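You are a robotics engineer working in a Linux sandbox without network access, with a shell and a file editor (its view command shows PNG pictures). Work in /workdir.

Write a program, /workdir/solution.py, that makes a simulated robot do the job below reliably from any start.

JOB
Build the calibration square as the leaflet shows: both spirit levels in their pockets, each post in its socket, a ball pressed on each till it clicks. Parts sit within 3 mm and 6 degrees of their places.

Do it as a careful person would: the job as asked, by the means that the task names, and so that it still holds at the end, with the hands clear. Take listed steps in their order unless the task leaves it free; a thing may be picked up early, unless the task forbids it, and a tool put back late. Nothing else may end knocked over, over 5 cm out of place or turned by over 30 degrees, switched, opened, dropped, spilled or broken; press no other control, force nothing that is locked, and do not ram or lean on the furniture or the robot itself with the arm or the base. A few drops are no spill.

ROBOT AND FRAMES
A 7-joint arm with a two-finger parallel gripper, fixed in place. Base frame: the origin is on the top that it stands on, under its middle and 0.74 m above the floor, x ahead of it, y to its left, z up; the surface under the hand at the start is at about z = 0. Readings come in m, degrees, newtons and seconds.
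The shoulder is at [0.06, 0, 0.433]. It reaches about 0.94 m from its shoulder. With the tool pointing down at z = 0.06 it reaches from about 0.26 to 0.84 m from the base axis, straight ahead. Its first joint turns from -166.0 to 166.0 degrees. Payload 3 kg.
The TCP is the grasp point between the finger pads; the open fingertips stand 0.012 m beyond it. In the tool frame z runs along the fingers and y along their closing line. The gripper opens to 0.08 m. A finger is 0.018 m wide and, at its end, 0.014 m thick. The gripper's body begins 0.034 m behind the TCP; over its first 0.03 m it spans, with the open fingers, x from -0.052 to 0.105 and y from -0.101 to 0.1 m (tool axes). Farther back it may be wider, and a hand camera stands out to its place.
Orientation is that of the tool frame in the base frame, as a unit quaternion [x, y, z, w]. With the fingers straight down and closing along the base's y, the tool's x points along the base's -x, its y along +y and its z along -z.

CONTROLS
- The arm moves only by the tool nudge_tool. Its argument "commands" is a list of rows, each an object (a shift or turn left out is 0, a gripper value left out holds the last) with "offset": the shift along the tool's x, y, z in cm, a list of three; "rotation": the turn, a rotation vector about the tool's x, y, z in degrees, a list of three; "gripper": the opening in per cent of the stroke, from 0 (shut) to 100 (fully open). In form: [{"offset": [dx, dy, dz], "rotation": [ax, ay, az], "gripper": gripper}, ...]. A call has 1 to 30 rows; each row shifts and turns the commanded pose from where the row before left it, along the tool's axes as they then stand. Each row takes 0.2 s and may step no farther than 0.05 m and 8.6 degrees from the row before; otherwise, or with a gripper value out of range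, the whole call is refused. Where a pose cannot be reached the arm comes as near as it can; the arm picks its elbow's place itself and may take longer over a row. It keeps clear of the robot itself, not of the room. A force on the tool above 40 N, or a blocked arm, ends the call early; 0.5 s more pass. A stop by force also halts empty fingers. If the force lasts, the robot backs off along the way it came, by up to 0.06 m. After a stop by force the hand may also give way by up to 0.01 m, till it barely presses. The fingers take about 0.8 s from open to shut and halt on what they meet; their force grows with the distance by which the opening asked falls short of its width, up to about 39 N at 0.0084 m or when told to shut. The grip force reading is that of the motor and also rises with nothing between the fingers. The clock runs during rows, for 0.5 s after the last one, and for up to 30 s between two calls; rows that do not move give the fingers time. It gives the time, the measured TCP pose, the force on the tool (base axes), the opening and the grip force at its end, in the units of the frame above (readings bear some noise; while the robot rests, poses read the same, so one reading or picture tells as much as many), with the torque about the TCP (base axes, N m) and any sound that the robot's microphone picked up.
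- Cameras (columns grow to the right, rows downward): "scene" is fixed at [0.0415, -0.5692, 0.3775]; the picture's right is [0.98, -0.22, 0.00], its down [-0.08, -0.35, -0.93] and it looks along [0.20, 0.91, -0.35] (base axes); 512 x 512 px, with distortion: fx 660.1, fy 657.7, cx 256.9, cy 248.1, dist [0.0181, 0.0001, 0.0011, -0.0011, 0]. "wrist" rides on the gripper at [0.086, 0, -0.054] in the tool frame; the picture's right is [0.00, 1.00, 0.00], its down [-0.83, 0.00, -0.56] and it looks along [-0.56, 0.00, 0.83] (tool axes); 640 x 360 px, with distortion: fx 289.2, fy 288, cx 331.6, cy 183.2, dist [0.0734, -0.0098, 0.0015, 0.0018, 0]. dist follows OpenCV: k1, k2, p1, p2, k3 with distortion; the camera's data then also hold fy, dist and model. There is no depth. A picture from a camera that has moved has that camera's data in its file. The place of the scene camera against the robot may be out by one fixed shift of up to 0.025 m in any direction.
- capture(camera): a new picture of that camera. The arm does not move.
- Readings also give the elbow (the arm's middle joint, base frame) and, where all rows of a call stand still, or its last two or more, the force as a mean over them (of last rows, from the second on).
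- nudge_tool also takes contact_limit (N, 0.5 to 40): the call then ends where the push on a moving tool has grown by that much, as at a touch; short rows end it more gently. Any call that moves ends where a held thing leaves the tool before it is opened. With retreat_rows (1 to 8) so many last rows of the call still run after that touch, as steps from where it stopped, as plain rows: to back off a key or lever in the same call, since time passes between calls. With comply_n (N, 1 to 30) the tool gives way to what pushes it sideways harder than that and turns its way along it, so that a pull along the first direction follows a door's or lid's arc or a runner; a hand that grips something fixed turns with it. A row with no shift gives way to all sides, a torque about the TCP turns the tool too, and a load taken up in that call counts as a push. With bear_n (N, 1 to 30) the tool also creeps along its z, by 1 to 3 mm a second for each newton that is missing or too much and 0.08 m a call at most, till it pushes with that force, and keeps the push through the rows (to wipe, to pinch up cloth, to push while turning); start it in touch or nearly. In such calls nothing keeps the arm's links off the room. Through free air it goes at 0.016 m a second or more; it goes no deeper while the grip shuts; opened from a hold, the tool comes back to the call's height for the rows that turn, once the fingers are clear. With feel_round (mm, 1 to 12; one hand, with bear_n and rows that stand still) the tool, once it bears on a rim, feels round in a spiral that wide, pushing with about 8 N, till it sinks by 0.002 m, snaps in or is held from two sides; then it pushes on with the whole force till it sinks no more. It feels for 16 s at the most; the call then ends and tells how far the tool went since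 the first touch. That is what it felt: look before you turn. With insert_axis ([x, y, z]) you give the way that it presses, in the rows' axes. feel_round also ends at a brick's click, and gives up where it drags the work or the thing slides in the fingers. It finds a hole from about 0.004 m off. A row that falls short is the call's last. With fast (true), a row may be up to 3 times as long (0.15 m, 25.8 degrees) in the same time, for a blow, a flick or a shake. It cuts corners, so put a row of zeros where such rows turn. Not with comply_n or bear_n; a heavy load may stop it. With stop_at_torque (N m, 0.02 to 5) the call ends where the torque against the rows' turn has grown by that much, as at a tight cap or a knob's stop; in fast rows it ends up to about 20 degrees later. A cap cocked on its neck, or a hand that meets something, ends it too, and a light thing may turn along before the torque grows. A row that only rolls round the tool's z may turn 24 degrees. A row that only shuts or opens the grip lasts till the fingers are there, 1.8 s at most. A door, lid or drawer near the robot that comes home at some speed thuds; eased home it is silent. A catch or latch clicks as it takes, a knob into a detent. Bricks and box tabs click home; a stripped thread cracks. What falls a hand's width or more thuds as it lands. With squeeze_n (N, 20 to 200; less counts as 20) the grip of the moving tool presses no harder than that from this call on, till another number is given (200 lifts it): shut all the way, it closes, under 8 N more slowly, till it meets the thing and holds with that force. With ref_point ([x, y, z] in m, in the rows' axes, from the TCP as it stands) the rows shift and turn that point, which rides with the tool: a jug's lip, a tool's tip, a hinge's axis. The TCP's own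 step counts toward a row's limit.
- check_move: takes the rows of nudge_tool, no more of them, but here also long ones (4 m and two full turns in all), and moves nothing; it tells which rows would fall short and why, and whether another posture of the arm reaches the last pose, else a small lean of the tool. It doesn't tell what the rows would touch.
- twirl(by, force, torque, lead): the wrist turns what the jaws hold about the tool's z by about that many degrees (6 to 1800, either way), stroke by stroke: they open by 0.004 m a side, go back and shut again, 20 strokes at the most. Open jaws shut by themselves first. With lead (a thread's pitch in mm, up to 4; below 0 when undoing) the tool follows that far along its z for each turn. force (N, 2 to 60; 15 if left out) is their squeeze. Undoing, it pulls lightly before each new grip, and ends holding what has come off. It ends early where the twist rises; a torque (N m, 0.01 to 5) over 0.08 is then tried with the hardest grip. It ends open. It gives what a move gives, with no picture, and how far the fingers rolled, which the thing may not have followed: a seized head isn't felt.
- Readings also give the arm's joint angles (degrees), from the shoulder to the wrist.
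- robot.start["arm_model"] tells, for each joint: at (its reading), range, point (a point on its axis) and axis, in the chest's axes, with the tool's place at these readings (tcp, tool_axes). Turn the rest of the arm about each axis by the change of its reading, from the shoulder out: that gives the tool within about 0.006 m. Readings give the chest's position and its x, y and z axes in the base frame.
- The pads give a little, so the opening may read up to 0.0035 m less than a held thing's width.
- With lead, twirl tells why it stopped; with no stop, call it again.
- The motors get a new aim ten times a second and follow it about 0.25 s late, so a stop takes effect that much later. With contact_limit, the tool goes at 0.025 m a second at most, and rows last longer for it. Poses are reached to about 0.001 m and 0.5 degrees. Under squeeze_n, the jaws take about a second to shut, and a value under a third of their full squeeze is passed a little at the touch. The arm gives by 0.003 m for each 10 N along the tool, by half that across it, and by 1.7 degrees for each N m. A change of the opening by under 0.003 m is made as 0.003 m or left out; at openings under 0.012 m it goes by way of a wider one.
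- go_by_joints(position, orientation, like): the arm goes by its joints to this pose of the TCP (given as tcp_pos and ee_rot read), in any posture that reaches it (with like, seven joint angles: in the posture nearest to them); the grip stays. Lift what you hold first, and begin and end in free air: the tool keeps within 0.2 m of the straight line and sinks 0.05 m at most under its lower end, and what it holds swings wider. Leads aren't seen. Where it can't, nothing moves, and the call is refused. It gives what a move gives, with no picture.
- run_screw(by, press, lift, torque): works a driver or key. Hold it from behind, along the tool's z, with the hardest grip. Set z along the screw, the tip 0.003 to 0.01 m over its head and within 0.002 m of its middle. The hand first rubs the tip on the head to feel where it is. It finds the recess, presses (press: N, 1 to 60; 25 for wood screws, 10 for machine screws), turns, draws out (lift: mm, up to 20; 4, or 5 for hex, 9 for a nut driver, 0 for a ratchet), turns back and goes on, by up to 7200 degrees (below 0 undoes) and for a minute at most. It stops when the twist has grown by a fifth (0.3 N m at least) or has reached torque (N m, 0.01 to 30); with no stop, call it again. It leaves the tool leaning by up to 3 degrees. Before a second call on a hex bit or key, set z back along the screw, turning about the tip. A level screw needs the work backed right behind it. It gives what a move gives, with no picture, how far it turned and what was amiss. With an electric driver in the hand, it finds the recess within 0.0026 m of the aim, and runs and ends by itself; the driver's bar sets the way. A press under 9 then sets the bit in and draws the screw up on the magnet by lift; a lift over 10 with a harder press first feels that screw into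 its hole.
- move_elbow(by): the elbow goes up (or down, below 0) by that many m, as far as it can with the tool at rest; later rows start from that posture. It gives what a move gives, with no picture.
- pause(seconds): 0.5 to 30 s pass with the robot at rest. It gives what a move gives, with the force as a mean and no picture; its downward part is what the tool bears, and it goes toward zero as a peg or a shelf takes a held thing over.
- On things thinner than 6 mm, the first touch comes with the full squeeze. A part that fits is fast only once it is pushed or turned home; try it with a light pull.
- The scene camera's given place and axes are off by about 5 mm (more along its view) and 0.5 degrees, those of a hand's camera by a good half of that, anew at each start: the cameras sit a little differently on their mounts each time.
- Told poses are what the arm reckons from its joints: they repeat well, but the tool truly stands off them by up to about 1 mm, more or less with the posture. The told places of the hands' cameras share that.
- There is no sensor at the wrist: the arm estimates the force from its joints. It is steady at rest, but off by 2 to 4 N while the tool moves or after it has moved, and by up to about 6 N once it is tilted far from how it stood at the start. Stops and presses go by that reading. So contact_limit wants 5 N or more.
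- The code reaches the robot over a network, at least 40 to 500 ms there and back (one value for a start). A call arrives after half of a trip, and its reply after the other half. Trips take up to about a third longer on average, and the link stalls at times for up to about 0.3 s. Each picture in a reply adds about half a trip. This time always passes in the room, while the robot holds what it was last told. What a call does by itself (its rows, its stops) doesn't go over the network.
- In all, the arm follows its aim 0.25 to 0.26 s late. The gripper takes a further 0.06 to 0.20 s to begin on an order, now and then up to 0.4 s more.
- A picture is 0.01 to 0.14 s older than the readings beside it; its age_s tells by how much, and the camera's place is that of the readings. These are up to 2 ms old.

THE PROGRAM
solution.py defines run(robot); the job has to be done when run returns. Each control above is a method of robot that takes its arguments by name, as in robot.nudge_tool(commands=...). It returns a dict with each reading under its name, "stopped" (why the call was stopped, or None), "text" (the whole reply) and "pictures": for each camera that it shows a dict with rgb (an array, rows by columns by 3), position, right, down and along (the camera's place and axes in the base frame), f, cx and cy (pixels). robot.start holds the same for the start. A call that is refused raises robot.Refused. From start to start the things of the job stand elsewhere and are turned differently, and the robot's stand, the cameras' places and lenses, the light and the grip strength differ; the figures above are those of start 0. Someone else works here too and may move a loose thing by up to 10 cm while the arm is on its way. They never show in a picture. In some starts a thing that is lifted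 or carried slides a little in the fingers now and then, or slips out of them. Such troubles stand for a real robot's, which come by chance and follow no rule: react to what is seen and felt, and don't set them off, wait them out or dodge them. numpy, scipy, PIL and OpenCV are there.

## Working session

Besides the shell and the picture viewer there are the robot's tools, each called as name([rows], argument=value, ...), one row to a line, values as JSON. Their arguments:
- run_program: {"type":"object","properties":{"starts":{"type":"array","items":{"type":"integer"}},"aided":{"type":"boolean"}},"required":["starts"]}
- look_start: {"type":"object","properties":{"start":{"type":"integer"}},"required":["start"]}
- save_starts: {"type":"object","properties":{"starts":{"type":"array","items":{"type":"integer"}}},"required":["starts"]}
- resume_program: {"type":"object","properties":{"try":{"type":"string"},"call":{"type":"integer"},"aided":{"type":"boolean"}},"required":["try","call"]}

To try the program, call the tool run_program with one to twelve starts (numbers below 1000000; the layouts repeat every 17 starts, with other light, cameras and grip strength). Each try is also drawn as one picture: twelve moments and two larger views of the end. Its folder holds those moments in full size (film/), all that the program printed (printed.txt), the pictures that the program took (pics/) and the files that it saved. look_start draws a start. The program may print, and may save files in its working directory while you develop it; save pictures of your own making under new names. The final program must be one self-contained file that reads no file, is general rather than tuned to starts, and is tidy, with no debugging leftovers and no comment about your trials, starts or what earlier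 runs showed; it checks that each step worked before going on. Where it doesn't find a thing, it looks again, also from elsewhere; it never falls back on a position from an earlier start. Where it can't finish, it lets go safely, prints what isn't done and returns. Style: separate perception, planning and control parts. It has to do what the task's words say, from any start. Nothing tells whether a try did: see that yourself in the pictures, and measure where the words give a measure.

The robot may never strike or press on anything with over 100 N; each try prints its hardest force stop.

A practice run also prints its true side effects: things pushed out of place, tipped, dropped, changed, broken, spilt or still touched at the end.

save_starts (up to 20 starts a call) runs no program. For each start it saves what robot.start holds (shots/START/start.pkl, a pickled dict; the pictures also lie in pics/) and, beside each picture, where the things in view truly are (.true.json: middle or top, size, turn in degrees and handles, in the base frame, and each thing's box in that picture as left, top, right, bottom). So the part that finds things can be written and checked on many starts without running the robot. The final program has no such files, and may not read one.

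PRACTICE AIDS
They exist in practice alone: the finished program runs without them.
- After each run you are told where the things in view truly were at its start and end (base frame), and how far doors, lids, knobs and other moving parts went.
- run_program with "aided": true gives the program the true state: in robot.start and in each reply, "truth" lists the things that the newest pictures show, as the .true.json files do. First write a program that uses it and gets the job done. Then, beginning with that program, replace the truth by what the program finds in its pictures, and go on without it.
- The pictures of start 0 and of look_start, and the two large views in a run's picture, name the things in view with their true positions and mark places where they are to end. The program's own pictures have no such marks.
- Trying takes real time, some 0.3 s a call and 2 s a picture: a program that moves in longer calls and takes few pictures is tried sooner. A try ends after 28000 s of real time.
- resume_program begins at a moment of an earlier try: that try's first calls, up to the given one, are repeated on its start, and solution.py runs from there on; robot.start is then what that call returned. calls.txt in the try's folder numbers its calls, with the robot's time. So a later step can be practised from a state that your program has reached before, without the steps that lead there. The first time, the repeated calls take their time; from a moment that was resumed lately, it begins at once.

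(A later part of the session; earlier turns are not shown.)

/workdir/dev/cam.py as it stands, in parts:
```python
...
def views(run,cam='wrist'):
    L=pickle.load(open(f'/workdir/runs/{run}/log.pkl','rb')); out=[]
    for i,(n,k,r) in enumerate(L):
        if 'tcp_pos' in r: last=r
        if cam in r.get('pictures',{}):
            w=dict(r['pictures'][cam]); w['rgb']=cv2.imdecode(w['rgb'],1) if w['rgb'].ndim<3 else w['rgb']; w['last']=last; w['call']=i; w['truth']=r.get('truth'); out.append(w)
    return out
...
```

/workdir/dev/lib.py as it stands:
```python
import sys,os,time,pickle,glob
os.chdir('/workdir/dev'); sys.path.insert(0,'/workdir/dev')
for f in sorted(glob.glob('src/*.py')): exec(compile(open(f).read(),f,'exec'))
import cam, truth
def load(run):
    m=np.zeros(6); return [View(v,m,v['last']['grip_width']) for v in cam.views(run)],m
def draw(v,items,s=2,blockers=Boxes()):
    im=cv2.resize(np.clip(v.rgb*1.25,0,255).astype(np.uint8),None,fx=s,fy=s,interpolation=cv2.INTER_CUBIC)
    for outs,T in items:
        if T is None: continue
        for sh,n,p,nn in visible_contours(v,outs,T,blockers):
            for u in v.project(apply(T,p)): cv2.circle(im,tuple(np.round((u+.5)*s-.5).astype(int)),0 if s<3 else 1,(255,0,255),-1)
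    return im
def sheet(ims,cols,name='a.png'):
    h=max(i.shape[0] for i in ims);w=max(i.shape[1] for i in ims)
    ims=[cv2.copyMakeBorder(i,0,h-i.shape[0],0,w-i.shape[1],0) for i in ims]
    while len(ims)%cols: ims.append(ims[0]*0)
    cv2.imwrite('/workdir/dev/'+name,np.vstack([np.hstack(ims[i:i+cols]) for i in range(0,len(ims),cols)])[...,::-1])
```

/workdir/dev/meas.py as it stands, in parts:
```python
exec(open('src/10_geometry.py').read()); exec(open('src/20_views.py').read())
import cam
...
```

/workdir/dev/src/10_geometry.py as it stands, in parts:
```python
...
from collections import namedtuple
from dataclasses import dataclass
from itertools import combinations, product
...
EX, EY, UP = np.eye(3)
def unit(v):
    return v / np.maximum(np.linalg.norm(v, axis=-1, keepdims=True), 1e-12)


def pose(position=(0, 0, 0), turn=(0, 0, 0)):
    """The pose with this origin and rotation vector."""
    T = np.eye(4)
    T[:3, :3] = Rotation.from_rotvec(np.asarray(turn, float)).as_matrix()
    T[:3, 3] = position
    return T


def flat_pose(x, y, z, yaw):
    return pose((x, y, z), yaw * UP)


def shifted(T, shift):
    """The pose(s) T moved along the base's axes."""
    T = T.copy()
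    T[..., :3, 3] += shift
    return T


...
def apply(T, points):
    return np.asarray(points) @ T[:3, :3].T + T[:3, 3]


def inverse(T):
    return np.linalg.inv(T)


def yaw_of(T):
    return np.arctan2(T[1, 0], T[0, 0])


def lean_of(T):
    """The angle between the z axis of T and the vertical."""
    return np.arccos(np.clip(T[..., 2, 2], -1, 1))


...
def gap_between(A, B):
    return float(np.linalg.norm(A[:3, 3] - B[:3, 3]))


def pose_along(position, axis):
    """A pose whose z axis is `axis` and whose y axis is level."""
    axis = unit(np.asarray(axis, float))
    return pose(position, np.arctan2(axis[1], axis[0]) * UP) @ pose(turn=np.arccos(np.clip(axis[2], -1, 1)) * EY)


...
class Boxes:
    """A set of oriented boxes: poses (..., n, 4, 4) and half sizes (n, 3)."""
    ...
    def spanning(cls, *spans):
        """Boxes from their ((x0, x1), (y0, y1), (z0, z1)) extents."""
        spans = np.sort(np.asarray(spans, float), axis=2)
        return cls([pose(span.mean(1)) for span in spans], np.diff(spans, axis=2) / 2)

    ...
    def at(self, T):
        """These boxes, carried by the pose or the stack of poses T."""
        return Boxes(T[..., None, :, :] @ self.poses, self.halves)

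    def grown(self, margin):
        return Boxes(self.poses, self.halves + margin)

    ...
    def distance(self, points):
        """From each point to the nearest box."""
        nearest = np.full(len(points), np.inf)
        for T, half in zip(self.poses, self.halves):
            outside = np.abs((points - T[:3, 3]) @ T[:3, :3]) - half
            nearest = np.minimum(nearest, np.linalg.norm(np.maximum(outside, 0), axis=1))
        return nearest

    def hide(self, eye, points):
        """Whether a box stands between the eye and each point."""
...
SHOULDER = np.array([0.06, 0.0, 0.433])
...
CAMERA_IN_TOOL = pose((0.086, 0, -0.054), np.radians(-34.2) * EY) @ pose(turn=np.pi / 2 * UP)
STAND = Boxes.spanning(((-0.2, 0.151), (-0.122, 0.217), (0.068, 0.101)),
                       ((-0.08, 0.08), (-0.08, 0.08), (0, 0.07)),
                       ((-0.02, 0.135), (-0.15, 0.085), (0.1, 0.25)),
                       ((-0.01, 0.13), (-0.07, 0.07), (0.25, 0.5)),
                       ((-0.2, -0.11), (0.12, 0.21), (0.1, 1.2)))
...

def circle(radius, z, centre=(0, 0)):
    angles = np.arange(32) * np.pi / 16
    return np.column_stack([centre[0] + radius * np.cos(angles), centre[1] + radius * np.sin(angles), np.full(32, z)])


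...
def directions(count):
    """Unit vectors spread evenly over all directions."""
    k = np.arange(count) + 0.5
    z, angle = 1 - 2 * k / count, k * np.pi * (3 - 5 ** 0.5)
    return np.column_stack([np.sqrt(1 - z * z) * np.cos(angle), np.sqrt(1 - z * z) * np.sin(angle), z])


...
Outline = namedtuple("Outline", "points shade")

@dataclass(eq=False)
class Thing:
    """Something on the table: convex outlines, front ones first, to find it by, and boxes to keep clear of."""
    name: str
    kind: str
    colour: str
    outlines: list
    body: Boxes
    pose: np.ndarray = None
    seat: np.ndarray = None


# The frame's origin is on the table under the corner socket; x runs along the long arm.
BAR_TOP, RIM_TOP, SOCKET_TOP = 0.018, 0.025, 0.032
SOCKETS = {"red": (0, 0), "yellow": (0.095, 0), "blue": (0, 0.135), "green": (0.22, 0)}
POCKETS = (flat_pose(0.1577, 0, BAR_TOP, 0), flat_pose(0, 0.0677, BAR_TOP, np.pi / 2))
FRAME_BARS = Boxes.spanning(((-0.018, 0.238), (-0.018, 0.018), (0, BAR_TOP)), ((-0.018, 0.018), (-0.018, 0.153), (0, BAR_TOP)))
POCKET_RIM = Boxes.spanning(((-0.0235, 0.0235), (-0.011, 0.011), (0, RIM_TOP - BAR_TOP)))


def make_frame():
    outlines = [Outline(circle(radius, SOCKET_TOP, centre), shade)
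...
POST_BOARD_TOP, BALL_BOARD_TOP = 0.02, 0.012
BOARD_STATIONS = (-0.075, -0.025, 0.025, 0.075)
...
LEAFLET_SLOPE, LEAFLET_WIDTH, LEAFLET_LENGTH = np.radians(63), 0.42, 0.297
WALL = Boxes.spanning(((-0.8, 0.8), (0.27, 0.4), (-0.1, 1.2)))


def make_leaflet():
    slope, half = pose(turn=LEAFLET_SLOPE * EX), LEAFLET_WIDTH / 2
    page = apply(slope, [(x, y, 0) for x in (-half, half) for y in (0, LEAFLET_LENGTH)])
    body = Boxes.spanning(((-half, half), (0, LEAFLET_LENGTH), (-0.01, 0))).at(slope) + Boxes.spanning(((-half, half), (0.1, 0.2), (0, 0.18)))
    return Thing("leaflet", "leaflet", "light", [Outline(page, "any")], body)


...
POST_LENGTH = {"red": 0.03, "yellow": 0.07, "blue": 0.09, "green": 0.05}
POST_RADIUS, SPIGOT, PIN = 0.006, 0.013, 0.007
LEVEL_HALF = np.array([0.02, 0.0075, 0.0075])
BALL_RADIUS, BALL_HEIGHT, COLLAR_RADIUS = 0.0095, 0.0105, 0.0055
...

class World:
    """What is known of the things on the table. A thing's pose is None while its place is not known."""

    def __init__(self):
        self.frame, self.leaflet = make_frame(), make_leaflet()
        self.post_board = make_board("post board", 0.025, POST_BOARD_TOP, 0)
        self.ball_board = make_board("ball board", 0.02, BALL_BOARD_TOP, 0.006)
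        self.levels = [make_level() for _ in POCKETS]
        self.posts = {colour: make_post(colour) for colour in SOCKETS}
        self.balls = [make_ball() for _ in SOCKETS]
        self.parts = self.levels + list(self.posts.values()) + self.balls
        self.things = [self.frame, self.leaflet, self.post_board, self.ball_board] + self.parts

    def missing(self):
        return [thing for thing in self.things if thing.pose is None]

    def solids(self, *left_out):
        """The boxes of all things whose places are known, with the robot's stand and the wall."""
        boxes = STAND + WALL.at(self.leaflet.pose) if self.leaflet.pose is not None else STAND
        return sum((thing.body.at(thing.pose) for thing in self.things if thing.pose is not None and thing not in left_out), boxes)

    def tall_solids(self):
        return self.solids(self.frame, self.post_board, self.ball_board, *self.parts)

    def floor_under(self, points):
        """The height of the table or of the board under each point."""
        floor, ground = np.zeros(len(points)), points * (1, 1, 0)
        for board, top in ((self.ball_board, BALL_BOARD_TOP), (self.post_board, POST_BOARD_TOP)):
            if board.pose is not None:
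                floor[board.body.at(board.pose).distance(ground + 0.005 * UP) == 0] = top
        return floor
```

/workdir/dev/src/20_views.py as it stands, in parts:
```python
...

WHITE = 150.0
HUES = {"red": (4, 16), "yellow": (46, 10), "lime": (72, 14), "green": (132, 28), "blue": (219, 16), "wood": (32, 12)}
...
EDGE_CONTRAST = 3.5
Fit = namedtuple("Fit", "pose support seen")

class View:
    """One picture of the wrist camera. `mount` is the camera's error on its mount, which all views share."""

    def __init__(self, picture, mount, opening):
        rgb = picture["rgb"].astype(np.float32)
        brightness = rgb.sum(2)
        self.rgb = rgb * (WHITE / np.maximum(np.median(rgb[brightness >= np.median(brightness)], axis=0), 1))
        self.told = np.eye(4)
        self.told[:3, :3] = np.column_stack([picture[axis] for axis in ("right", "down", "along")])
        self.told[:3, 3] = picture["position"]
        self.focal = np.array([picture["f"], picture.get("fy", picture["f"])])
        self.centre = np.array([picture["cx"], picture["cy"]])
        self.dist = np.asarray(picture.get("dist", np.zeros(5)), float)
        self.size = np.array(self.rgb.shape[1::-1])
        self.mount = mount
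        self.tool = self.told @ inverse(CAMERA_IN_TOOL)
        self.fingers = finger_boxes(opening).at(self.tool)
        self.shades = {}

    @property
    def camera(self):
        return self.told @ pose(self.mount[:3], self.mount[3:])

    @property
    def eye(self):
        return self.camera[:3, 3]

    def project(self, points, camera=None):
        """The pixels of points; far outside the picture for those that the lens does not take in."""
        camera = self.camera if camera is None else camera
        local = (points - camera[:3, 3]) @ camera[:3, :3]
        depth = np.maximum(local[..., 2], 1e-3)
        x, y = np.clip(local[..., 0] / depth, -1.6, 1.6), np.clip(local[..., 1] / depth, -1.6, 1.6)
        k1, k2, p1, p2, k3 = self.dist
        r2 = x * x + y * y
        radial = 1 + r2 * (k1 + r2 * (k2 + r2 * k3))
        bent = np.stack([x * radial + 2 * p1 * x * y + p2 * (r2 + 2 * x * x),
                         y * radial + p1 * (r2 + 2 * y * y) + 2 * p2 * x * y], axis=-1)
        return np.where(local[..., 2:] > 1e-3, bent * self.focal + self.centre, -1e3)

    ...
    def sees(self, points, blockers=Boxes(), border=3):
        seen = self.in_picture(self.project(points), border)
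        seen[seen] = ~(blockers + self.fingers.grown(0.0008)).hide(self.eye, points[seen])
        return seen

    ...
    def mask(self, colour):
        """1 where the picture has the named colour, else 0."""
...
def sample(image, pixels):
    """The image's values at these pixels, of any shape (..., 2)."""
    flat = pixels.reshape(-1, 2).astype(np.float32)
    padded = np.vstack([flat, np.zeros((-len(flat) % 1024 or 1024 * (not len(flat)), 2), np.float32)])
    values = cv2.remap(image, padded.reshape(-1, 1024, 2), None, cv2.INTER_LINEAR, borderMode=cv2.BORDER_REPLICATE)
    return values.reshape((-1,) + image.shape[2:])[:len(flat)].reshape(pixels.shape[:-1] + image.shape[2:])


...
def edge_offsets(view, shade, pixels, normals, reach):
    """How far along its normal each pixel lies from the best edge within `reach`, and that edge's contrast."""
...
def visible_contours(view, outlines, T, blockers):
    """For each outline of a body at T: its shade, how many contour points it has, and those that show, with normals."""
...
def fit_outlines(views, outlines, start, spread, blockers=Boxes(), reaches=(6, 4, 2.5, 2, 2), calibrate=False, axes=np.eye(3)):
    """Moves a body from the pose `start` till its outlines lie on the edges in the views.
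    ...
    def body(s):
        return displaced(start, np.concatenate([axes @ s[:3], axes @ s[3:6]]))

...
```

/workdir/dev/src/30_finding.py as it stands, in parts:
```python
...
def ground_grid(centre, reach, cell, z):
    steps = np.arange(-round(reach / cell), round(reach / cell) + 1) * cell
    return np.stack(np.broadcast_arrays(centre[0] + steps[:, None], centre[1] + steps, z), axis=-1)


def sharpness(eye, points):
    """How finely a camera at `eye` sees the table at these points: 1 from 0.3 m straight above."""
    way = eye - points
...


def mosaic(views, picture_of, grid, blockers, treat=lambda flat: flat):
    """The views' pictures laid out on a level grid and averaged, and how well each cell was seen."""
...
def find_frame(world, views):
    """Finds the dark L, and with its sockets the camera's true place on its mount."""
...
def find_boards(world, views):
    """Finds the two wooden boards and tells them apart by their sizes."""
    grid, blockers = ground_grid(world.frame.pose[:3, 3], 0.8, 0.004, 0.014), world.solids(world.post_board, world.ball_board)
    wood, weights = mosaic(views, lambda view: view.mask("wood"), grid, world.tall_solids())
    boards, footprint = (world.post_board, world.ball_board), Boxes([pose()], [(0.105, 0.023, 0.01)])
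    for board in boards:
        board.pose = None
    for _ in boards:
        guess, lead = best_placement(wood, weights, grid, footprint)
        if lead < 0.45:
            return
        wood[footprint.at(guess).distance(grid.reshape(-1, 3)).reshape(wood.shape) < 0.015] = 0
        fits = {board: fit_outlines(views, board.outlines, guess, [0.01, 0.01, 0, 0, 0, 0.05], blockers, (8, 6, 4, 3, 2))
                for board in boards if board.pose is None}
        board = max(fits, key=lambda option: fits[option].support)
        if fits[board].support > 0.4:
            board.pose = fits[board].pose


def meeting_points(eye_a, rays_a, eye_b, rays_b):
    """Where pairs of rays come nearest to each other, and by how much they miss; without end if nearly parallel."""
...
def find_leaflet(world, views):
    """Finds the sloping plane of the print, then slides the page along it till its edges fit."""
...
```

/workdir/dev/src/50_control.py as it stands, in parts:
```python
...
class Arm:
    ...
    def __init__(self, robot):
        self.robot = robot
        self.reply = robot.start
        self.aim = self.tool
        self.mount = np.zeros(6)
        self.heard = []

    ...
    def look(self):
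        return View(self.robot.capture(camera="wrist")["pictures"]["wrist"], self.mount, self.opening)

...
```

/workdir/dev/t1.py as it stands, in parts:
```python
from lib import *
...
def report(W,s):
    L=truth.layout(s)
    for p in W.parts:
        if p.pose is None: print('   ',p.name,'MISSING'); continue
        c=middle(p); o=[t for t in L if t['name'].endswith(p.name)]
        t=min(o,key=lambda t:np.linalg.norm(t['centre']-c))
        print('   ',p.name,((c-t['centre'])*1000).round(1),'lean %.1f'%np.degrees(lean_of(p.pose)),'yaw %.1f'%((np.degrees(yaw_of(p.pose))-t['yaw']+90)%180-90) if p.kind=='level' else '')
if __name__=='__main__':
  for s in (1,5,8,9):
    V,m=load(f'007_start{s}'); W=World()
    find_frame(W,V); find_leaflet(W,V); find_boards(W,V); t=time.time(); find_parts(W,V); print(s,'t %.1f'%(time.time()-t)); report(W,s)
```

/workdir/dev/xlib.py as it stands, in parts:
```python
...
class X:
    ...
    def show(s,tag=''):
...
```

View /workdir/dev/a.png

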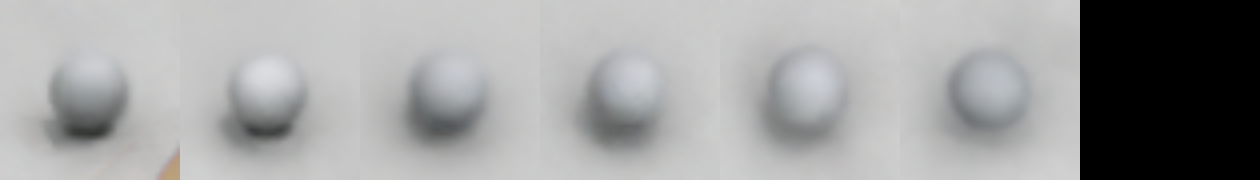

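```bash
cd /workdir/dev; python - <<'E'
v=open('src/20_views.py').read()
v=v.replace('''class View:
    """One picture of the wrist camera. `mount` is the camera's error on its mount, which all views share."""

    def __init__(self, picture, mount, opening):
        rgb = picture["rgb"].astype(np.float32)
        brightness = rgb.sum(2)
        self.rgb = rgb * (WHITE / np.maximum(np.median(rgb[brightness >= np.median(brightness)], axis=0), 1))
''','''class Camera:
    """What the pictures tell of the wrist camera: its error on its mount, and the colour it gives to the table."""

    def __init__(self):
        self.mount = np.zeros(6)
        self.whites = []

    def view(self, picture, opening):
        rgb = picture["rgb"].astype(np.float32)
        brightness = rgb.sum(2)
        self.whites.append(np.median(rgb[brightness >= np.percentile(brightness, 70)], axis=0))
        tint = np.median(self.whites / np.mean(self.whites, axis=1, keepdims=True), axis=0)
        return View(picture, rgb * (WHITE / tint / np.median(np.mean(self.whites, axis=1))), self.mount, opening)


class View:
    """One picture of the wrist camera, in colours that make the table a neutral grey."""

    def __init__(self, picture, rgb, mount, opening):
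        self.rgb = rgb.astype(np.float32)
''').replace("WHITE = 150.0","WHITE = 160.0")
open('src/20_views.py','w').write(v)
c=open('src/50_control.py').read()
c=c.replace("self.mount = np.zeros(6)","self.camera = Camera()").replace('View(self.robot.capture(camera="wrist")["pictures"]["wrist"], self.mount, self.opening)','self.camera.view(self.robot.capture(camera="wrist")["pictures"]["wrist"], self.opening)')
open('src/50_control.py','w').write(c)
l=open('lib.py').read()
l=l.replace("m=np.zeros(6); return [View(v,m,v['last']['grip_width']) for v in cam.views(run)],m","C=Camera(); return [C.view(v,v['last']['grip_width']) for v in cam.views(run)],C.mount")
open('lib.py','w').write(l)
E
cat > src/32_parts.py <<'E'
# ----- Finding the parts -----

WELL_SEEN = 0.55


def occluders(world, part=None):
    """What may hide a part: all other solids, shrunk so that they do not hide what merely touches them."""
    return world.solids(part).grown(-0.001)


def best_views(views, point, blockers, count=6):
    """The views that show a point from nearest by."""
    showing = [view for view in views if view.sees(point[None], blockers, border=8)[0]]
    return sorted(showing, key=lambda view: np.linalg.norm(view.eye - point))[:count]


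def resting_pose(world, part, T):
    """The nearest pose in which a post or a level can rest, and how far it may be from that; T if there is none."""
    x, y, z = T[:3, 3]
    floor, lean = world.floor_under(T[None, :3, 3])[0], lean_of(T)
    if part.kind == "post" and lean < np.radians(8):
        heights = np.array([SPIGOT, POST_BOARD_TOP, SOCKET_TOP])
        return pose((x, y, heights[np.abs(heights - z).argmin()])), [0.004, 0.004, 0.001, 0.012, 0.012, 0]
    if part.kind == "post" and abs(lean - np.pi / 2) < np.radians(5) and abs(z - floor - POST_RADIUS) < 0.004:
        return pose_along((x, y, floor + POST_RADIUS), T[:3, 2] * (1, 1, 0)), [0.004, 0.004, 0.001, 0.01, 0.01, 0.1]
    if part.kind == "level" and abs(T[2, 0]) < 0.1 and abs(z - floor - LEVEL_HALF[2]) < 0.004:
        roll = np.round(np.arctan2(T[2, 1], T[2, 2]) / (np.pi / 2)) * np.pi / 2
        return flat_pose(x, y, floor + LEVEL_HALF[2], yaw_of(T)) @ pose(turn=roll * EX), [0.004, 0.004, 0.001, 0, 0, 0.1]
    return T, [0.003, 0.003, 0.003, 0.1, 0.1, 0.1]


def blob_rays(view, colour):
    """The rays through the middles of the patches of one colour."""
    _, _, stats, middles = cv2.connectedComponentsWithStats(view.mask(colour).astype(np.uint8))
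    middles = middles[1:][stats[1:, cv2.CC_STAT_AREA] >= 8]
    return view.rays(middles) if len(middles) else np.zeros((0, 3))


def coloured_spots(views, colour, blockers):
    """Places near the table that show a colour in two views or more, those seen most often first."""
    rays, points = [(view.eye, blob_rays(view, colour)) for view in views], [np.zeros((0, 3))]
    for (eye_a, rays_a), (eye_b, rays_b) in combinations(rays, 2):
        meeting, miss = meeting_points(eye_a, rays_a[:, None], eye_b, rays_b[None])
        points.append(meeting[(miss < 0.008) & (meeting[..., 2] > -0.008) & (meeting[..., 2] < 0.15)])
    points, spots = np.vstack(points), []
    points = points[blockers.distance(points) > 0.008]
    while len(points) and len(spots) < 5:
        close = np.linalg.norm(points[:, None] - points, axis=2) < 0.014
        group = close[close.sum(1).argmax()]
        spots.append(np.median(points[group], axis=0))
        points = points[~group]
    return spots


def colour_fill(views, part, poses, blockers):
    """For each pose, the share of the part's core that shows its colour."""
    ends = (-0.018 * EX, 0.018 * EX) if part.kind == "level" else (0.002 * UP, (POST_LENGTH[part.colour] - 0.002) * UP)
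    core = np.array([apply(T, np.linspace(*ends, 12)) for T in poses])
    hits = seen = 0.0
    for view in views:
        shown = view.sees(core.reshape(-1, 3), blockers).reshape(core.shape[:2])
        hits = hits + (shown * sample(view.mask(part.colour), view.project(core))).sum(1)
        seen = seen + shown.sum(1)
    return hits / (seen + 1)


def fit_coloured(world, part, views, guess, reaches=(6, 4, 2.5, 2)):
    """The pose of a level or a post near `guess`; no support unless the outline is filled with its colour."""
    start, spread = resting_pose(world, part, guess)
    fit = fit_outlines(views, part.outlines[:1], start, spread, occluders(world, part), reaches)
    return fit if colour_fill(views, part, [fit.pose], occluders(world, part))[0] > 0.55 else Fit(guess, 0.0, 0.0)


def likely_poses(world, part, spot):
    """Sets of poses that a level or a post with its middle near `spot` may have, the likeliest set first."""
    level_axes = circle(1.0, 0, count=72)[:36]
    floor = world.floor_under(spot[None])[0]
    if part.kind == "level":
        along = pose(turn=-np.pi / 2 * EY)
        yield [pose_along((*spot[:2], floor + LEVEL_HALF[2]), axis) @ along for axis in level_axes]
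    else:
        along = pose(-POST_LENGTH[part.colour] / 2 * UP)
        holes = [apply(world.frame.pose, (*socket, SOCKET_TOP)) for socket in SOCKETS.values()]
        if world.post_board.pose is not None:
            holes += [apply(world.post_board.pose, (x, 0, POST_BOARD_TOP)) for x in BOARD_STATIONS]
        yield [pose(min(holes, key=lambda hole: np.linalg.norm(hole - spot)))]
        yield [pose_along((*spot[:2], floor + POST_RADIUS), axis) @ along for axis in level_axes]
    yield [pose_along(spot, axis) @ along for axis in directions(1200)[:600]]


def fit_at_spot(world, part, views, spot):
    """The best fit of a level or a post whose middle is near `spot`."""
    blockers, best = occluders(world, part), Fit(None, 0.0, 0.0)
    for handicap, poses in zip((0, 0.08, 0.16), likely_poses(world, part, spot)):
        fill = colour_fill(views, part, poses, blockers)
        if fill.max() > 0.4 and best.support < 0.75:
            fit = fit_coloured(world, part, views, poses[fill.argmax()], (8, 6, 4, 2.5, 2))
            best = fit if fit.support - handicap > best.support else best
    if part.kind == "post" and best.support and lean_of(best.pose) > np.radians(45):
        ends = (best.pose, best.pose @ pose(POST_LENGTH[part.colour] * UP, np.pi * EY))
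        best = best._replace(pose=max(ends, key=lambda T: steel_contrast(views, part, T, blockers)))
    return best


def steel_contrast(views, post, T, blockers):
    """The mean contrast along the outlines of a post's spigot and pin, which tells its two ends apart."""
    contrasts = [edge_offsets(view, shade, view.project(apply(T, points)), normals, 1.0)[1] for view in views
                 for shade, _, points, normals in list(visible_contours(view, post.outlines, T, blockers))[1:] if len(points)]
    return np.minimum(np.concatenate(contrasts), 4 * EDGE_CONTRAST).mean() if contrasts else 0.0


def edge_directions(flat):
    """The edges of a laid-out picture as complex numbers whose angle is twice their direction."""
    flat = cv2.GaussianBlur(np.log(flat + 8), (0, 0), 0.6)
    slope = cv2.Sobel(flat, -1, 1, 0, scale=1 / 8) + 1j * cv2.Sobel(flat, -1, 0, 1, scale=1 / 8)
    return (slope ** 2 / (np.abs(slope) + 1e-6) / (np.abs(slope) + 0.025)).mean(2)


def round_spots(world, views):
    """Places on the table and on the boards that are ringed by edges as a ball is, the roundest first."""
    cell, spots = 0.002, []
    patch = ground_grid((0, 0), 0.02, cell, 0)
    offset = patch[..., 1] + 1j * patch[..., 0]
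    ring = np.exp(-((np.abs(offset) - BALL_RADIUS - 0.0005) / 0.002) ** 2)
    kernel = ring * np.exp(2j * np.angle(offset)) / ring.sum()
    for place, reach, floor in ((world.frame, 0.8, 0.0), (world.ball_board, 0.12, BALL_BOARD_TOP), (world.post_board, 0.12, POST_BOARD_TOP)):
        if place.pose is not None:
            grid = ground_grid(place.pose[:3, 3], reach, cell, floor + BALL_HEIGHT)
            edges, weights = mosaic(views, lambda view: view.rgb, grid, world.tall_solids(), edge_directions)
            roundness = sum(cv2.filter2D(take(edges).astype(np.float32), -1, take(kernel).astype(np.float32)) for take in (np.real, np.imag))
            peaks = (roundness == cv2.dilate(roundness, np.ones((7, 7)))) & (roundness > 0.1) & (weights > 0.1)
            points = grid[peaks]
            free = (world.floor_under(points) == floor) & (world.solids(world.ball_board, world.post_board).distance(points) > 0.004)
            spots += zip(roundness[peaks][free], points[free])
    return [spot for _, spot in sorted(spots, key=lambda item: -item[0])[:40]]


def ball_likeness(view, centres, blockers):
    """How well the picture round each centre matches a grey ball lit from above, over its own soft shadow."""
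    u, v = ground_grid((0, 0), 1.8, 0.2, 0).reshape(-1, 3).T[:2]
    u, v = u[np.hypot(u, v) < 1.85], v[np.hypot(u, v) < 1.85]
    ray = unit(centres - view.eye)[:, None]
    right = unit(np.cross(ray, UP + 1e-6 * EX))
    across = u[:, None] * right + v[:, None] * np.cross(right, ray)
    height = across[..., 2] - ray[..., 2] * np.sqrt(np.maximum(1 - u * u - v * v, 0))
    to_floor = across - ray * (across[..., 2:] + BALL_HEIGHT / BALL_RADIUS) / np.minimum(ray[..., 2:], -0.1)
    inside = np.clip((1.08 - np.hypot(u, v)) / 0.16, 0, 1)
    expected = inside * (0.71 + 0.36 * height) + (1 - inside) * (1 - 1.1 / (to_floor ** 2).sum(2) ** 2)
    points = centres[:, None] + BALL_RADIUS * across
    rgb = sample(view.rgb, view.project(points))
    light = rgb.mean(2)
    usual = np.percentile(light[:, inside == 1], 70, axis=1, keepdims=True)
    grey = (np.ptp(rgb, axis=2) < 0.17 * light + 4) & (light > 0.3 * usual)
    shown = view.sees(points[len(points) // 2], blockers)
    weight = shown * (grey | (inside == 1)) + 1e-9
    a, b = (values - np.average(values, 1, weight, keepdims=True) for values in (light, expected))
    match = (weight * a * b).sum(1) / np.sqrt((weight * (a * a + (0.025 * usual) ** 2)).sum(1) * (weight * b * b).sum(1) + 1e-9)
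    return match * grey[:, inside == 1].mean(1) ** 2 * (usual[:, 0] > 0.25 * WHITE)


def fit_ball(world, ball, views, guess, reach=0.008):
    """Where a ball rests near `guess`, by its shading; the support is its mean likeness in the views."""
    blockers, centre, likeness = occluders(world, ball), guess[:3, 3], np.zeros(1)
    for span in (reach, reach / 4):
        centres = ground_grid(centre, span, span / 4, centre[2]).reshape(-1, 3)
        likeness = np.average([ball_likeness(view, centres, blockers) for view in views], 0, [sharpness(view.eye, centre) for view in views])
        centre = centres[likeness.argmax()]
    return Fit(shifted(guess, centre - guess[:3, 3]), likeness.max(), 1.0)


def find_parts(world, views):
    """Gives a pose to each part that has none and that two of the views show."""
    tall = world.tall_solids()
    for part in sorted(world.parts, key=lambda part: -POST_LENGTH.get(part.colour, 0)):
        if part.pose is None and part.kind != "ball":
            fits = [fit_at_spot(world, part, best_views(views, spot, occluders(world, part)), spot)
                    for spot in coloured_spots(views, part.colour, occluders(world, part).grown(-0.008) + tall)
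                    if len(best_views(views, spot, occluders(world, part))) >= 2]
            print('    ', part.name, [round(fit.support, 2) for fit in fits])
            fits = [fit for fit in fits if fit.support > WELL_SEEN]
            part.pose = max(fits, key=lambda fit: fit.support).pose if fits else None
    wanted, fits = [ball for ball in world.balls if ball.pose is None], []
    for spot in round_spots(world, views) if wanted else []:
        showing = best_views(views, spot, occluders(world), 4)
        if len(showing) >= 2:
            fits.append(fit_ball(world, wanted[0], showing, pose(spot)))
    print('     balls', len(fits), [(round(fit.support, 2), fit.pose[:3, 3].round(3).tolist()) for fit in sorted(fits, key=lambda fit: -fit.support)[:7]])
    for fit in sorted(fits, key=lambda fit: -fit.support):
        if wanted and fit.support > WELL_SEEN and world.solids(world.ball_board, world.post_board).distance(fit.pose[None, :3, 3])[0] > 0.005:
            wanted.pop(0).pose = fit.pose


E
python - <<'E'
g=open('/workdir/dev/src/10_geometry.py').read()
g=g.replace('''def circle(radius, z, centre=(0, 0)):
    angles = np.arange(32) * np.pi / 16
    return np.column_stack([centre[0] + radius * np.cos(angles), centre[1] + radius * np.sin(angles), np.full(32, z)])''','''def circle(radius, z, centre=(0, 0), count=32):
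    angles = np.arange(count) * 2 * np.pi / count
    return np.column_stack([centre[0] + radius * np.cos(angles), centre[1] + radius * np.sin(angles), np.full(count, z)])''')
open('/workdir/dev/src/10_geometry.py','w').write(g)
E
python t1.py | sed 's/np.float64//g'
```

```text
     blue post [0.93, 0.0, 0.93, 0.93]
     yellow post [0.89, 0.0, 0.89]
     green post [0.97]
     red post [0.92, 0.0, 0.0, 0.0]
     spirit level [0.0, 0.84, 0.97, 0.0, 0.0]
     spirit level [0.0, 0.84, 0.0, 0.0, 0.0]
     balls 39 [((0.89), [0.768, 0.309, 0.022]), ((0.86), [0.618, 0.135, 0.01]), ((0.86), [0.618, 0.135, 0.01]), ((0.77), [0.541, 0.326, 0.01]), ((0.77), [0.541, 0.326, 0.01]), ((0.65), [-0.116, 0.198, 0.01]), ((0.65), [0.762, 0.31, 0.022])]
1 t 8.2
    spirit level [-0.1  0.2  0. ] lean 0.0 yaw -0.2
    spirit level [-0.1  0.5  0.1] lean 0.0 yaw 0.5
    red post [-0.7  1.3  1.1] lean 0.0 
    yellow post [-0.4  0.7 -0.4] lean 0.1 
    blue post [-0.7  0.3  0.5] lean 0.0 
    green post [-0.9  0.9  1. ] lean 0.2 
    ball [1.5 0.  0.5] lean 0.0 
    ball [0.3 0.5 0.5] lean 0.0 
    ball [-0.7  1.   0.5] lean 0.0 
    ball [-658.2 -127.5    0.5] lean 0.0 
     blue post [0.9, 0.49]
     yellow post [0.35, 0.9]
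     green post [0.92, 0.94]
     red post [0.88]
     spirit level [0.89, 0.0, 0.93, 0.0, 0.0]
     spirit level [0.89, 0.0, 0.0, 0.0, 0.0]
     balls 33 [((0.74), [0.102, -0.27, 0.01]), ((0.7), [0.132, -0.372, 0.01]), ((0.7), [0.182, -0.237, 0.01]), ((0.61), [0.882, -0.118, 0.03]), ((0.56), [-0.132, -0.398, 0.01]), ((0.51), [-0.123, -0.178, 0.01]), ((0.49), [-0.125, -0.4, 0.01])]
5 t 6.6
    spirit level [-0.3 -0.1  0.9] lean 0.0 yaw -0.3
    spirit level [-0.2 -0.3  0.2] lean 0.0 yaw 0.6
    red post [ 0.6 -0.2  0.1] lean 0.0 
    yellow post [-2.4 -0.8 -0.4] lean 0.2 
    blue post [-0.6 -0.1 -0.1] lean 0.4 
    green post [-0.4 -0.3  0.5] lean 0.2 
    ball [-0.6  0.4  0.5] lean 0.0 
    ball [-0.6 -0.6  0.5] lean 0.0 
    ball [-0.6  0.4  0.5] lean 0.0 
    ball [519.  257.   21.5] lean 0.0 
     blue post [0.99, 0.99]
     yellow post [0.96]
     green post [0.91, 0.91]
     red post [0.94]
     spirit level [0.0, 0.85, 0.94, 0.0, 0.0]
     spirit level [0.0, 0.85, 0.0, 0.0, 0.0]
     balls 25 [((0.87), [0.827, -0.275, 0.01]), ((0.78), [0.822, -0.161, 0.01]), ((0.78), [0.822, -0.161, 0.01]), ((0.73), [0.702, -0.051, 0.01]), ((0.71), [0.706, -0.095, 0.022]), ((0.61), [1.117, -0.113, 0.01]), ((0.5), [1.119, 0.21, 0.01])]
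8 t 6.9
    spirit level [ 0.2 -0.2 -0.8] lean 0.0 yaw -0.3
    spirit level [ 0.8  0.7 -0.4] lean 0.0 yaw -0.2
    red post [0.4 0.7 1.1] lean 0.1 
    yellow post [ 1.   0.8 -1.1] lean 0.2 
    blue post [1.3 0.2 0.4] lean 0.1 
    green post [0.9 0.3 0.8] lean 0.1 
    ball [0.4 0.4 0.5] lean 0.0 
    ball [0.4 0.9 0.5] lean 0.0 
    ball [-0.1 -0.1  0.5] lean 0.0 
    ball [-1.2 -0.5  0.5] lean 0.0 
     blue post [0.97]
     yellow post []
     green post [0.94, 0.94]
     red post [0.84, 0.88, 0.57]
     spirit level [0.2, 0.97, 0.0, 0.29]
     spirit level [0.2, 0.0, 0.29, 0.0]
     balls 22 [((0.92), [0.258, -0.085, 0.01]), ((0.84), [0.26, -0.082, 0.01]), ((0.83), [0.28, -0.034, 0.01]), ((0.64), [0.584, 0.065, 0.01]), ((0.55), [0.398, 0.027, 0.01]), ((0.54), [0.728, -0.154, 0.01]), ((0.5), [0.669, -0.04, 0.01])]
9 t 4.1
    spirit level [1.1 0.6 0.8] lean 0.0 yaw 1.1
    spirit level MISSING
    red post [3.6 0.8 0.1] lean 0.1 
    yellow post MISSING
    blue post [4.3 1.8 0.3] lean 0.1 
    green post [2.4 1.9 0.8] lean 0.0 
    ball [ 3.2 -0.6  0.5] lean 0.0 
    ball [3.7 0.9 0.5] lean 0.0 
    ball [2.2 2.4 0.5] lean 0.0 
    ball MISSING
```

```bash
cd /workdir/dev; python - <<'E'
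import pickle,numpy as np
L=pickle.load(open('../runs/006_start12/log.pkl','rb'))
for i,(n,k,r) in enumerate(L):
    if n!='capture' and i>len(L)-22:
        print(i,n,{a:(len(b) if a=='commands' else b) for a,b in k.items() if a in('commands','contact_limit')},np.round(r['tcp_pos'],4),np.round(r['ft_force'],1),r['stopped'],[l for l in r['text'].splitlines() if l.startswith('heard')], r['grip_width'])
print(L[-8][2]['text']); print([k for k in L[-8][2]])
for n,k,r in pickle.load(open('../runs/005_start0/log.pkl','rb'))+pickle.load(open('../runs/004_start0/log.pkl','rb')):
    if n=='check_move': print(r['text'][:300], list(r))
E
```

```text
92 nudge_tool {'commands': 3} [0.3078 0.2508 0.1583] [0.5 0.6 1.5] None [] 0.0173
94 nudge_tool {'commands': 1, 'contact_limit': 8} [0.3083 0.2515 0.1555] [1.1 0.1 1.2] None [] 0.0173
95 nudge_tool {'commands': 1, 'contact_limit': 8} [0.3081 0.2515 0.1536] [-0.8  0.9  1.7] None [] 0.0173
96 nudge_tool {'commands': 1, 'contact_limit': 8} [0.308  0.2513 0.1508] [0.2 1.2 1.9] None [] 0.0173
97 nudge_tool {'commands': 1, 'contact_limit': 8} [0.3081 0.2512 0.1481] [0.4 0.  1.1] None [] 0.0173
98 nudge_tool {'commands': 1, 'contact_limit': 8} [0.3083 0.2513 0.1461] [0.5 0.2 1.7] None [] 0.0173
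99 nudge_tool {'commands': 1, 'contact_limit': 8} [0.3081 0.2513 0.1435] [0.8 0.5 1.9] None [] 0.0173
100 nudge_tool {'commands': 1, 'contact_limit': 8} [0.3083 0.2514 0.1406] [0.  0.5 2.7] None [] 0.0173
101 nudge_tool {'commands': 1, 'contact_limit': 8} [0.3081 0.2515 0.1389] [-0.2  0.4  2.3] None [] 0.0173
102 nudge_tool {'commands': 1, 'contact_limit': 8} [0.3087 0.2515 0.138 ] [-1.   0.3  6.3] None [] 0.0173
103 nudge_tool {'commands': 1, 'contact_limit': 8} [0.3088 0.2518 0.1382] [0.7 1.4 0.5] stopped in row 1: the force on the tool changed by as much as was asked; the commanded pose now lies on the row's line, as far along as the tool got [] 0.0173
105 nudge_tool {'commands': 1} [0.3087 0.2511 0.1381] [0.2 0.8 6.6] None [] 0.0173
106 nudge_tool {'commands': 1} [0.3086 0.2519 0.1379] [ 0.1 -0.2 11.9] None [] 0.0173
107 nudge_tool {'commands': 1} [0.3086 0.2518 0.1368] [-1.  -0.1 16.2] None ['heard: snap'] 0.0173
108 nudge_tool {'commands': 1} [0.3085 0.2517 0.1367] [-0.3  1.   1.2] None [] 0.0403
110 nudge_tool {'commands': 4} [0.3076 0.2512 0.172 ] [ 1.1  0.5 -1. ] None [] 0.0403
112 nudge_tool {'commands': 2} [0.3073 0.2512 0.2398] [ 0.2  0.5 -1.2] None [] 0.0403
clock: 112.1
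tcp_pos: [0.3087, 0.2511, 0.1381]
ee_rot: [-0.174, 0.985, -0.002, 0.002]
ft_force: [0.2, 0.8, 6.6]
wrist_torque: [0.0, -0.04, 0.06]
grip_width: 0.0173
finger_force: 37.4
joint angles: [42.9, 13.4, 0.8, 162.2, -6.9, 4.4, 30.6]
elbow: [0.1721, 0.1049, 0.721]
joints allow a turn about the tool's z of: [140.0, -290.0]
chest position: [0.0001, 0.0001, 0.4327]
chest axes: [[1.0, 0.0, 0.0001], [0.0, 1.0, 0.0], [-0.0001, 0.0, 1.0]]
['stopped', 'text', 'clock', 'tcp_pos', 'ee_rot', 'ft_force', 'wrist_torque', 'grip_width', 'finger_force', 'joint angles', 'elbow', "joints allow a turn about the tool's z of", 'chest position', 'chest axes', 'truth', 'pictures']
```

```bash
cd /workdir/dev; python - <<'E'
g=open('src/10_geometry.py').read()
g=g.replace('''        """The boxes of all things whose places are known, with the robot's stand and the wall."""
        boxes = STAND + WALL.at(self.leaflet.pose) if self.leaflet.pose is not None else STAND
        return sum((thing.body.at(thing.pose) for thing in self.things if thing.pose is not None and thing not in left_out), boxes)

    def tall_solids(self):
        return self.solids(self.frame, self.post_board, self.ball_board, *self.parts)
''','''        """The boxes of all things whose places are known."""
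        return sum((thing.body.at(thing.pose) for thing in self.things if thing.pose is not None and thing not in left_out), Boxes())

    def tall_solids(self):
        return STAND + self.solids(self.frame, self.post_board, self.ball_board, *self.parts)
''')
g=g.replace('''WALL = Boxes.spanning(((-0.8, 0.8), (0.27, 0.4), (-0.1, 1.2)))
''','')
g=g.replace('''    body = Boxes.spanning(((-half, half), (0, LEAFLET_LENGTH), (-0.01, 0))).at(slope) + Boxes.spanning(((-half, half), (0.1, 0.2), (0, 0.18)))
    return Thing("leaflet", "leaflet", "light", [Outline(page, "any")], body)''','''    panel = Boxes.spanning(((-half, half), (0.002, LEAFLET_LENGTH), (-0.006, 0))).at(slope)
    prop_and_wall = Boxes.spanning(((-half, half), (0.1, 0.2), (0, 0.18)), ((-0.8, 0.8), (0.27, 0.9), (-0.1, 1.2)))
    return Thing("leaflet", "leaflet", "light", [Outline(page, "any")], panel + prop_and_wall)''')
g=g.replace("    seat: np.ndarray = None\n","    place: object = None\n")
g=g.replace('''        self.things = [self.frame, self.leaflet, self.post_board, self.ball_board] + self.parts
''','''        self.things = [self.frame, self.leaflet, self.post_board, self.ball_board] + self.parts
        self.places = self._leaflet_steps()

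    def _leaflet_steps(self):
        """The places to fill, in the leaflet's order. The balls go on the short posts first, for room."""
        places = [Place(f"the level in the {arm} arm", self.levels, self.frame, pocket @ pose((LEVEL_HALF[2] + 0.0005) * UP))
                  for arm, pocket in zip(("long", "short"), POCKETS)]
        places += [Place(f"the {colour} post", [self.posts[colour]], self.frame, pose((*socket, SOCKET_TOP)))
                   for colour, socket in SOCKETS.items()]
        return places + [Place(f"the ball on the {colour} post", self.balls, self.posts[colour], pose((length + BALL_HEIGHT) * UP))
                         for colour, length in sorted(POST_LENGTH.items(), key=lambda item: item[1])]
''')
g=g.replace('''class World:''','''@dataclass(eq=False)
class Place:
    """Where one of some parts is to sit: at `offset` on its holder, or on the table if it has none."""
    name: str
    parts: list
    holder: Thing
    offset: np.ndarray

    @property
    def pose(self):
        if self.holder is None:
            return self.offset
        seat = self.holder.pose @ self.offset
        return flat_pose(*seat[:3, 3], yaw_of(seat))

    @property
    def filled(self):
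        return any(part.place is self for part in self.parts)


class World:''')
g=g.replace('''    def missing(self):
        return [thing for thing in self.things if thing.pose is None]

''','')
g=g.replace('''

# The frame's origin is on the table''','''
    @property
    def middle(self):
        return apply(self.pose, self.body.poses[0, :3, 3])


# The frame's origin is on the table''')
open('src/10_geometry.py','w').write(g)

v=open('src/20_views.py').read()
v=v.replace('''    def project(self''','''    def from_tool(self, tool):
        """What the camera would take in with the tool at another pose; it has no picture of its own."""
        view = copy(self)
        view.tool, view.told, view.fingers = tool, tool @ CAMERA_IN_TOOL, self.fingers.at(tool @ inverse(self.tool))
        return view

    def project(self''')
open('src/20_views.py','w').write(v)
g=open('src/10_geometry.py').read().replace("from dataclasses","from copy import copy\nfrom dataclasses"); open('src/10_geometry.py','w').write(g)

f=open('src/30_finding.py').read()
f=f.replace("world.solids(world.post_board, world.ball_board)\n","STAND + world.solids(world.post_board, world.ball_board)\n")
open('src/30_finding.py','w').write(f)

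p=open('src/32_parts.py').read()
p=p.replace("    return world.solids(part).grown(-0.001)","    return STAND + world.solids(part).grown(-0.001)")
a=p.index("    usual = np.percentile"); b=p.index("def fit_ball")
p=p[:a]+'''    usual = np.percentile(light[:, inside == 1], 70, axis=1, keepdims=True)
    black, grey = light < 0.4 * usual, np.ptp(rgb, axis=2) < 0.17 * light + 4
    middle = len(centres) // 2
    behind = centres[middle] + 0.9 * BALL_RADIUS * to_floor[middle]
    shown = view.sees(points[middle], blockers) & ((inside == 1) | ~blockers.hide(view.eye, behind))
    weight = shown * (grey | (inside == 1)) * ~black + 1e-9
    a, b = (values - np.average(values, 1, weight, keepdims=True) for values in (light, expected))
    match = (weight * a * b).sum(1) / np.sqrt((weight * (a * a + (0.025 * usual) ** 2)).sum(1) * (weight * b * b).sum(1) + 1e-9)
    plain = (grey | black)[:, inside == 1].mean(1) - np.maximum(black[:, inside == 1].mean(1) - 0.35, 0)
    return match * plain ** 2 * (usual[:, 0] > 0.25 * WHITE)


'''+p[b:]
a=p.index("def find_parts")
p=p[:a]+'''def collar_pose(world, ball, views, T):
    """T turned so that the ball's collar lies where the views show black. A ball that shows none stands on it."""
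    centre, blockers = T[:3, 3], occluders(world, ball)
    axes = [UP] + [axis for axis in directions(900) if axis[2] < 0.6]
    collar = np.vstack([circle(0.0025, -BALL_HEIGHT, count=6), circle(0.0048, -BALL_HEIGHT, count=12), circle(0.005, -0.009, count=12)])
    points = np.array([apply(pose_along(centre, axis), collar) for axis in axes])
    score = np.zeros(len(axes))
    for view in views:
        ray = unit(centre - view.eye)
        depth = (points - centre) @ ray
        off_ball = np.linalg.norm(points - centre - depth[..., None] * ray, axis=2) > BALL_RADIUS + 0.0004
        shown = view.sees(points.reshape(-1, 3), blockers).reshape(depth.shape) & ((depth < 0) | off_ball)
        usual = np.percentile(sample(view.shade("light"), view.project(centre + 0.008 * directions(40))), 70)
        blackness = np.clip((0.55 - sample(view.shade("light"), view.project(points)) / usual) / 0.15, -1, 1)
        score += (shown * blackness).mean(1) * sharpness(view.eye, centre)
    score[0] = max(score[0], 0) + 0.12 * sum(sharpness(view.eye, centre) for view in views)
    return pose_along(centre, axes[score.argmax()])


def bubble_pose(world, level, views, T):
    """T rolled about the level's length so that z leaves the face with the bubble, or else the face seen least."""
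    blockers, options = occluders(world, level), [T @ pose(turn=k * np.pi / 2 * EX) for k in (0, 1, -1, 2)]
    marks = np.array([(x, y, LEVEL_HALF[2]) for x in (0, -0.013, 0.013) for y in (-0.0012, 0.0012)])
    scores = []
    for option in options:
        points, score = apply(option, marks), 0.0
        for view in views:
            facing = unit(view.eye - points[0]) @ option[:3, 2]
            if facing > 0.3 and view.sees(points, blockers).all():
                rgb = sample(view.rgb, view.project(points))
                paleness = rgb[:, 2] / (rgb[:, 1] + 1)
                score += (paleness[:2].mean() - paleness[2:].mean() - 0.08) * facing * sharpness(view.eye, points[0])
        scores.append(score)
    return options[int(np.argmax(scores))]


def fit_part(world, part, views, guess):
    """The pose of a part near `guess`, with the side that it turns up."""
    if part.kind != "ball":
        fit = fit_coloured(world, part, views, guess)
        return fit._replace(pose=bubble_pose(world, part, views, fit.pose)) if part.kind == "level" else fit
    if part.place is not None:
        return fit_outlines(views, part.outlines[:1], guess, [0.002] * 3 + [0] * 3, occluders(world, part), (4, 2.5, 2))
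    fit = fit_ball(world, part, views, guess)
    return fit._replace(pose=collar_pose(world, part, views, fit.pose))


def find_coloured(world, part, views):
    blockers, fits = occluders(world, part), []
    for spot in coloured_spots(views, part.colour, blockers.grown(-0.008) + world.tall_solids()):
        showing = best_views(views, spot, blockers)
        if len(showing) >= 2 and not any(fit.support > 0.75 for fit in fits):
            fits.append(fit_at_spot(world, part, showing, spot))
    fits = [fit for fit in fits if fit.support > WELL_SEEN]
    if fits:
        T = max(fits, key=lambda fit: fit.support).pose
        part.pose = bubble_pose(world, part, best_views(views, T[:3, 3], blockers), T) if part.kind == "level" else T


def find_balls(world, wanted, views):
    found = []
    for spot in round_spots(world, views):
        showing = best_views(views, spot, occluders(world), 4)
        if len(showing) >= 2 and within_reach(spot[None])[0]:
            found.append((fit_ball(world, wanted[0], showing, pose(spot)), showing))
    for fit, showing in sorted(found, key=lambda item: -item[0].support):
        vacant = world.solids(world.ball_board, world.post_board).distance(fit.pose[None, :3, 3])[0] > 0.005
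        if wanted and vacant and fit.support > BALL_LIKE:
            ball = wanted.pop(0)
            ball.pose = collar_pose(world, ball, showing, fit.pose)


def within_reach(points):
    """Whether these places on the table are neither too far for the arm nor well under its stand."""
    return (np.linalg.norm(points - SHOULDER, axis=1) < 1.02) & (STAND.distance(points * (1, 1, 0) + 0.085 * UP) + 0.0 > 0) | False


# ----- Keeping the world up to date -----

def check_thing(world, thing, views):
    """Refines a thing's pose from the views that show it; forgets the pose if they show that it is not there."""
    showing = best_views(views, thing.middle, occluders(world, thing), 4 if thing in world.parts else 12)
    if sum(sharpness(view.eye, thing.middle) for view in showing) < 0.5:
        return
    if thing in world.parts:
        fit = fit_part(world, thing, showing, thing.pose)
    else:
        fit = fit_outlines(views if thing is world.frame else showing, thing.outlines, thing.pose, [0.004, 0.004, 0.0003, 0, 0, 0.03],
                           occluders(world, thing), (5, 3, 2), calibrate=thing is world.frame and len(showing) > 3)
    thing.pose = fit.pose if fit.support > (BALL_LIKE if thing.kind == "ball" else 0.4) else None


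def update_world(world, views):
    """Checks the known things against fresh views and looks in them for the others."""
    if world.frame.pose is not None:
        check_thing(world, world.frame, views)
    if world.frame.pose is None:
        find_frame(world, views)
        if world.frame.pose is None:
            return
        for place in world.places:
            for part in place.parts:
                part.pose = place.pose if part.place is place else part.pose
    if world.leaflet.pose is None:
        find_leaflet(world, views)
    for thing in [world.post_board, world.ball_board] + world.parts:
        if thing.pose is not None:
            check_thing(world, thing, views)
        if thing.place is not None and (thing.pose is None or not is_seated(thing, thing.place)):
            thing.place = None
    if world.post_board.pose is None or world.ball_board.pose is None:
        find_boards(world, views)
    for part in sorted(world.levels + list(world.posts.values()), key=lambda part: -POST_LENGTH.get(part.colour, 0)):
        if part.pose is None:
            find_coloured(world, part, views)
    if any(ball.pose is None for ball in world.balls):
        find_balls(world, [ball for ball in world.balls if ball.pose is None], views)


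def is_seated(part, place):
    """Whether a part lies at its place as closely as the pictures can tell."""
    if place.holder.pose is None:
        return False
    axis = 0 if part.kind == "level" else 2
    askew = np.arccos(min(1.0, abs(part.pose[:3, axis] @ place.pose[:3, axis])))
    return gap_between(part.pose, place.pose) < 0.003 and max(askew, lean_of(part.pose)) < np.radians(6)


'''
p=p.replace("WELL_SEEN = 0.55\n","WELL_SEEN = 0.55\nBALL_LIKE = 0.5\n")
p=p.replace('''    return (np.linalg.norm(points - SHOULDER, axis=1) < 1.02) & (STAND.distance(points * (1, 1, 0) + 0.085 * UP) + 0.0 > 0) | False''','''    covered = Boxes(STAND.poses[:1], STAND.halves[:1] + (-0.03, -0.03, 1)).distance(points) == 0
    return (np.linalg.norm(points - SHOULDER, axis=1) < 1.02) & ~covered''')
open('src/32_parts.py','w').write(p)
t=open('t1.py').read()
t=t.replace("find_frame(W,V); find_leaflet(W,V); find_boards(W,V); t=time.time(); find_parts(W,V);","t=time.time(); update_world(W,V[:5]); update_world(W,V);")
t=t.replace("if p.kind=='level' else '')","if p.kind=='level' else '', 'az %.0f'%np.degrees(np.arctan2(p.pose[1,2],p.pose[0,2])) if lean_of(p.pose)>.3 else '')")
open('t1.py','w').write(t)
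E
python t1.py
```

```text
1 t 10.2
    spirit level [0.  0.2 0.2] lean 0.0 yaw 0.5 
    spirit level [-0.4  0.3  5.3] lean 26.4 yaw -4.7 az 60
    red post [-0.8  1.5  1.1] lean 0.2  
    yellow post [-0.5  0.8 -0.3] lean 0.1  
    blue post [-1.   0.7  0.6] lean 0.3  
    green post [-1.1  1.   0.9] lean 0.2  
    ball [0.2 0.9 0.5] lean 0.0  
    ball [-0.8  0.9  0.5] lean 0.0  
    ball [14.3  9.7  0.5] lean 0.0  
    ball [-3.2  2.2  0.5] lean 74.5  az -51
5 t 8.9
    spirit level [-0.3 -0.1 -0. ] lean 0.0 yaw 0.6 
    spirit level [-0.4 -0.2  0.4] lean 0.0 yaw -0.4 
    red post [ 0.7 -0.1  0. ] lean 0.1  
    yellow post [-0.4 -1.4 -0.3] lean 0.2  
    blue post [-0.3  0.  -0.1] lean 0.5  
    green post [ 0.1 -0.1  0.2] lean 0.1  
    ball [-0.7  0.1  0.5] lean 0.0  
    ball [-0.7 -0.9  0.5] lean 0.0  
    ball [-0.7  0.6  0.5] lean 0.0  
    ball [520.8 257.4  21.5] lean 0.0  
8 t 10.4
    spirit level [ 1.1  0.8 -0.3] lean 0.0 yaw -0.4 
    spirit level [ 0.4 -0.2 -0.7] lean 0.0 yaw -0.5 
    red post [0.5 0.7 1.2] lean 0.1  
    yellow post [ 1.1  0.6 -0.8] lean 0.2  
    blue post [1.5 0.1 0.8] lean 0.2  
    green post [1.1 0.2 1. ] lean 0.1  
    ball [0.9 0.7 0.5] lean 0.0  
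    ball [0.9 0.7 0.5] lean 0.0  
    ball [ 0.4 -0.3  0.5] lean 0.0  
    ball [-1.3 -0.6  0.5] lean 59.2  az -57
9 t 8.5
    spirit level [1.2 0.6 0.9] lean 0.0 yaw 0.4 
    spirit level MISSING
    red post [1.  1.1 0.2] lean 0.1  
    yellow post MISSING
    blue post [3.4 2.1 0.4] lean 0.1  
    green post [2.5 2.  0.9] lean 0.1  
    ball [ 3.5 -1.1  0.5] lean 0.0  
    ball [ 3.5 -0.6  0.5] lean 0.0  
    ball [ -66.5 -118.1    0.5] lean 0.0  
    ball [ 12.5 -40.1   0.5] lean 0.0  
```

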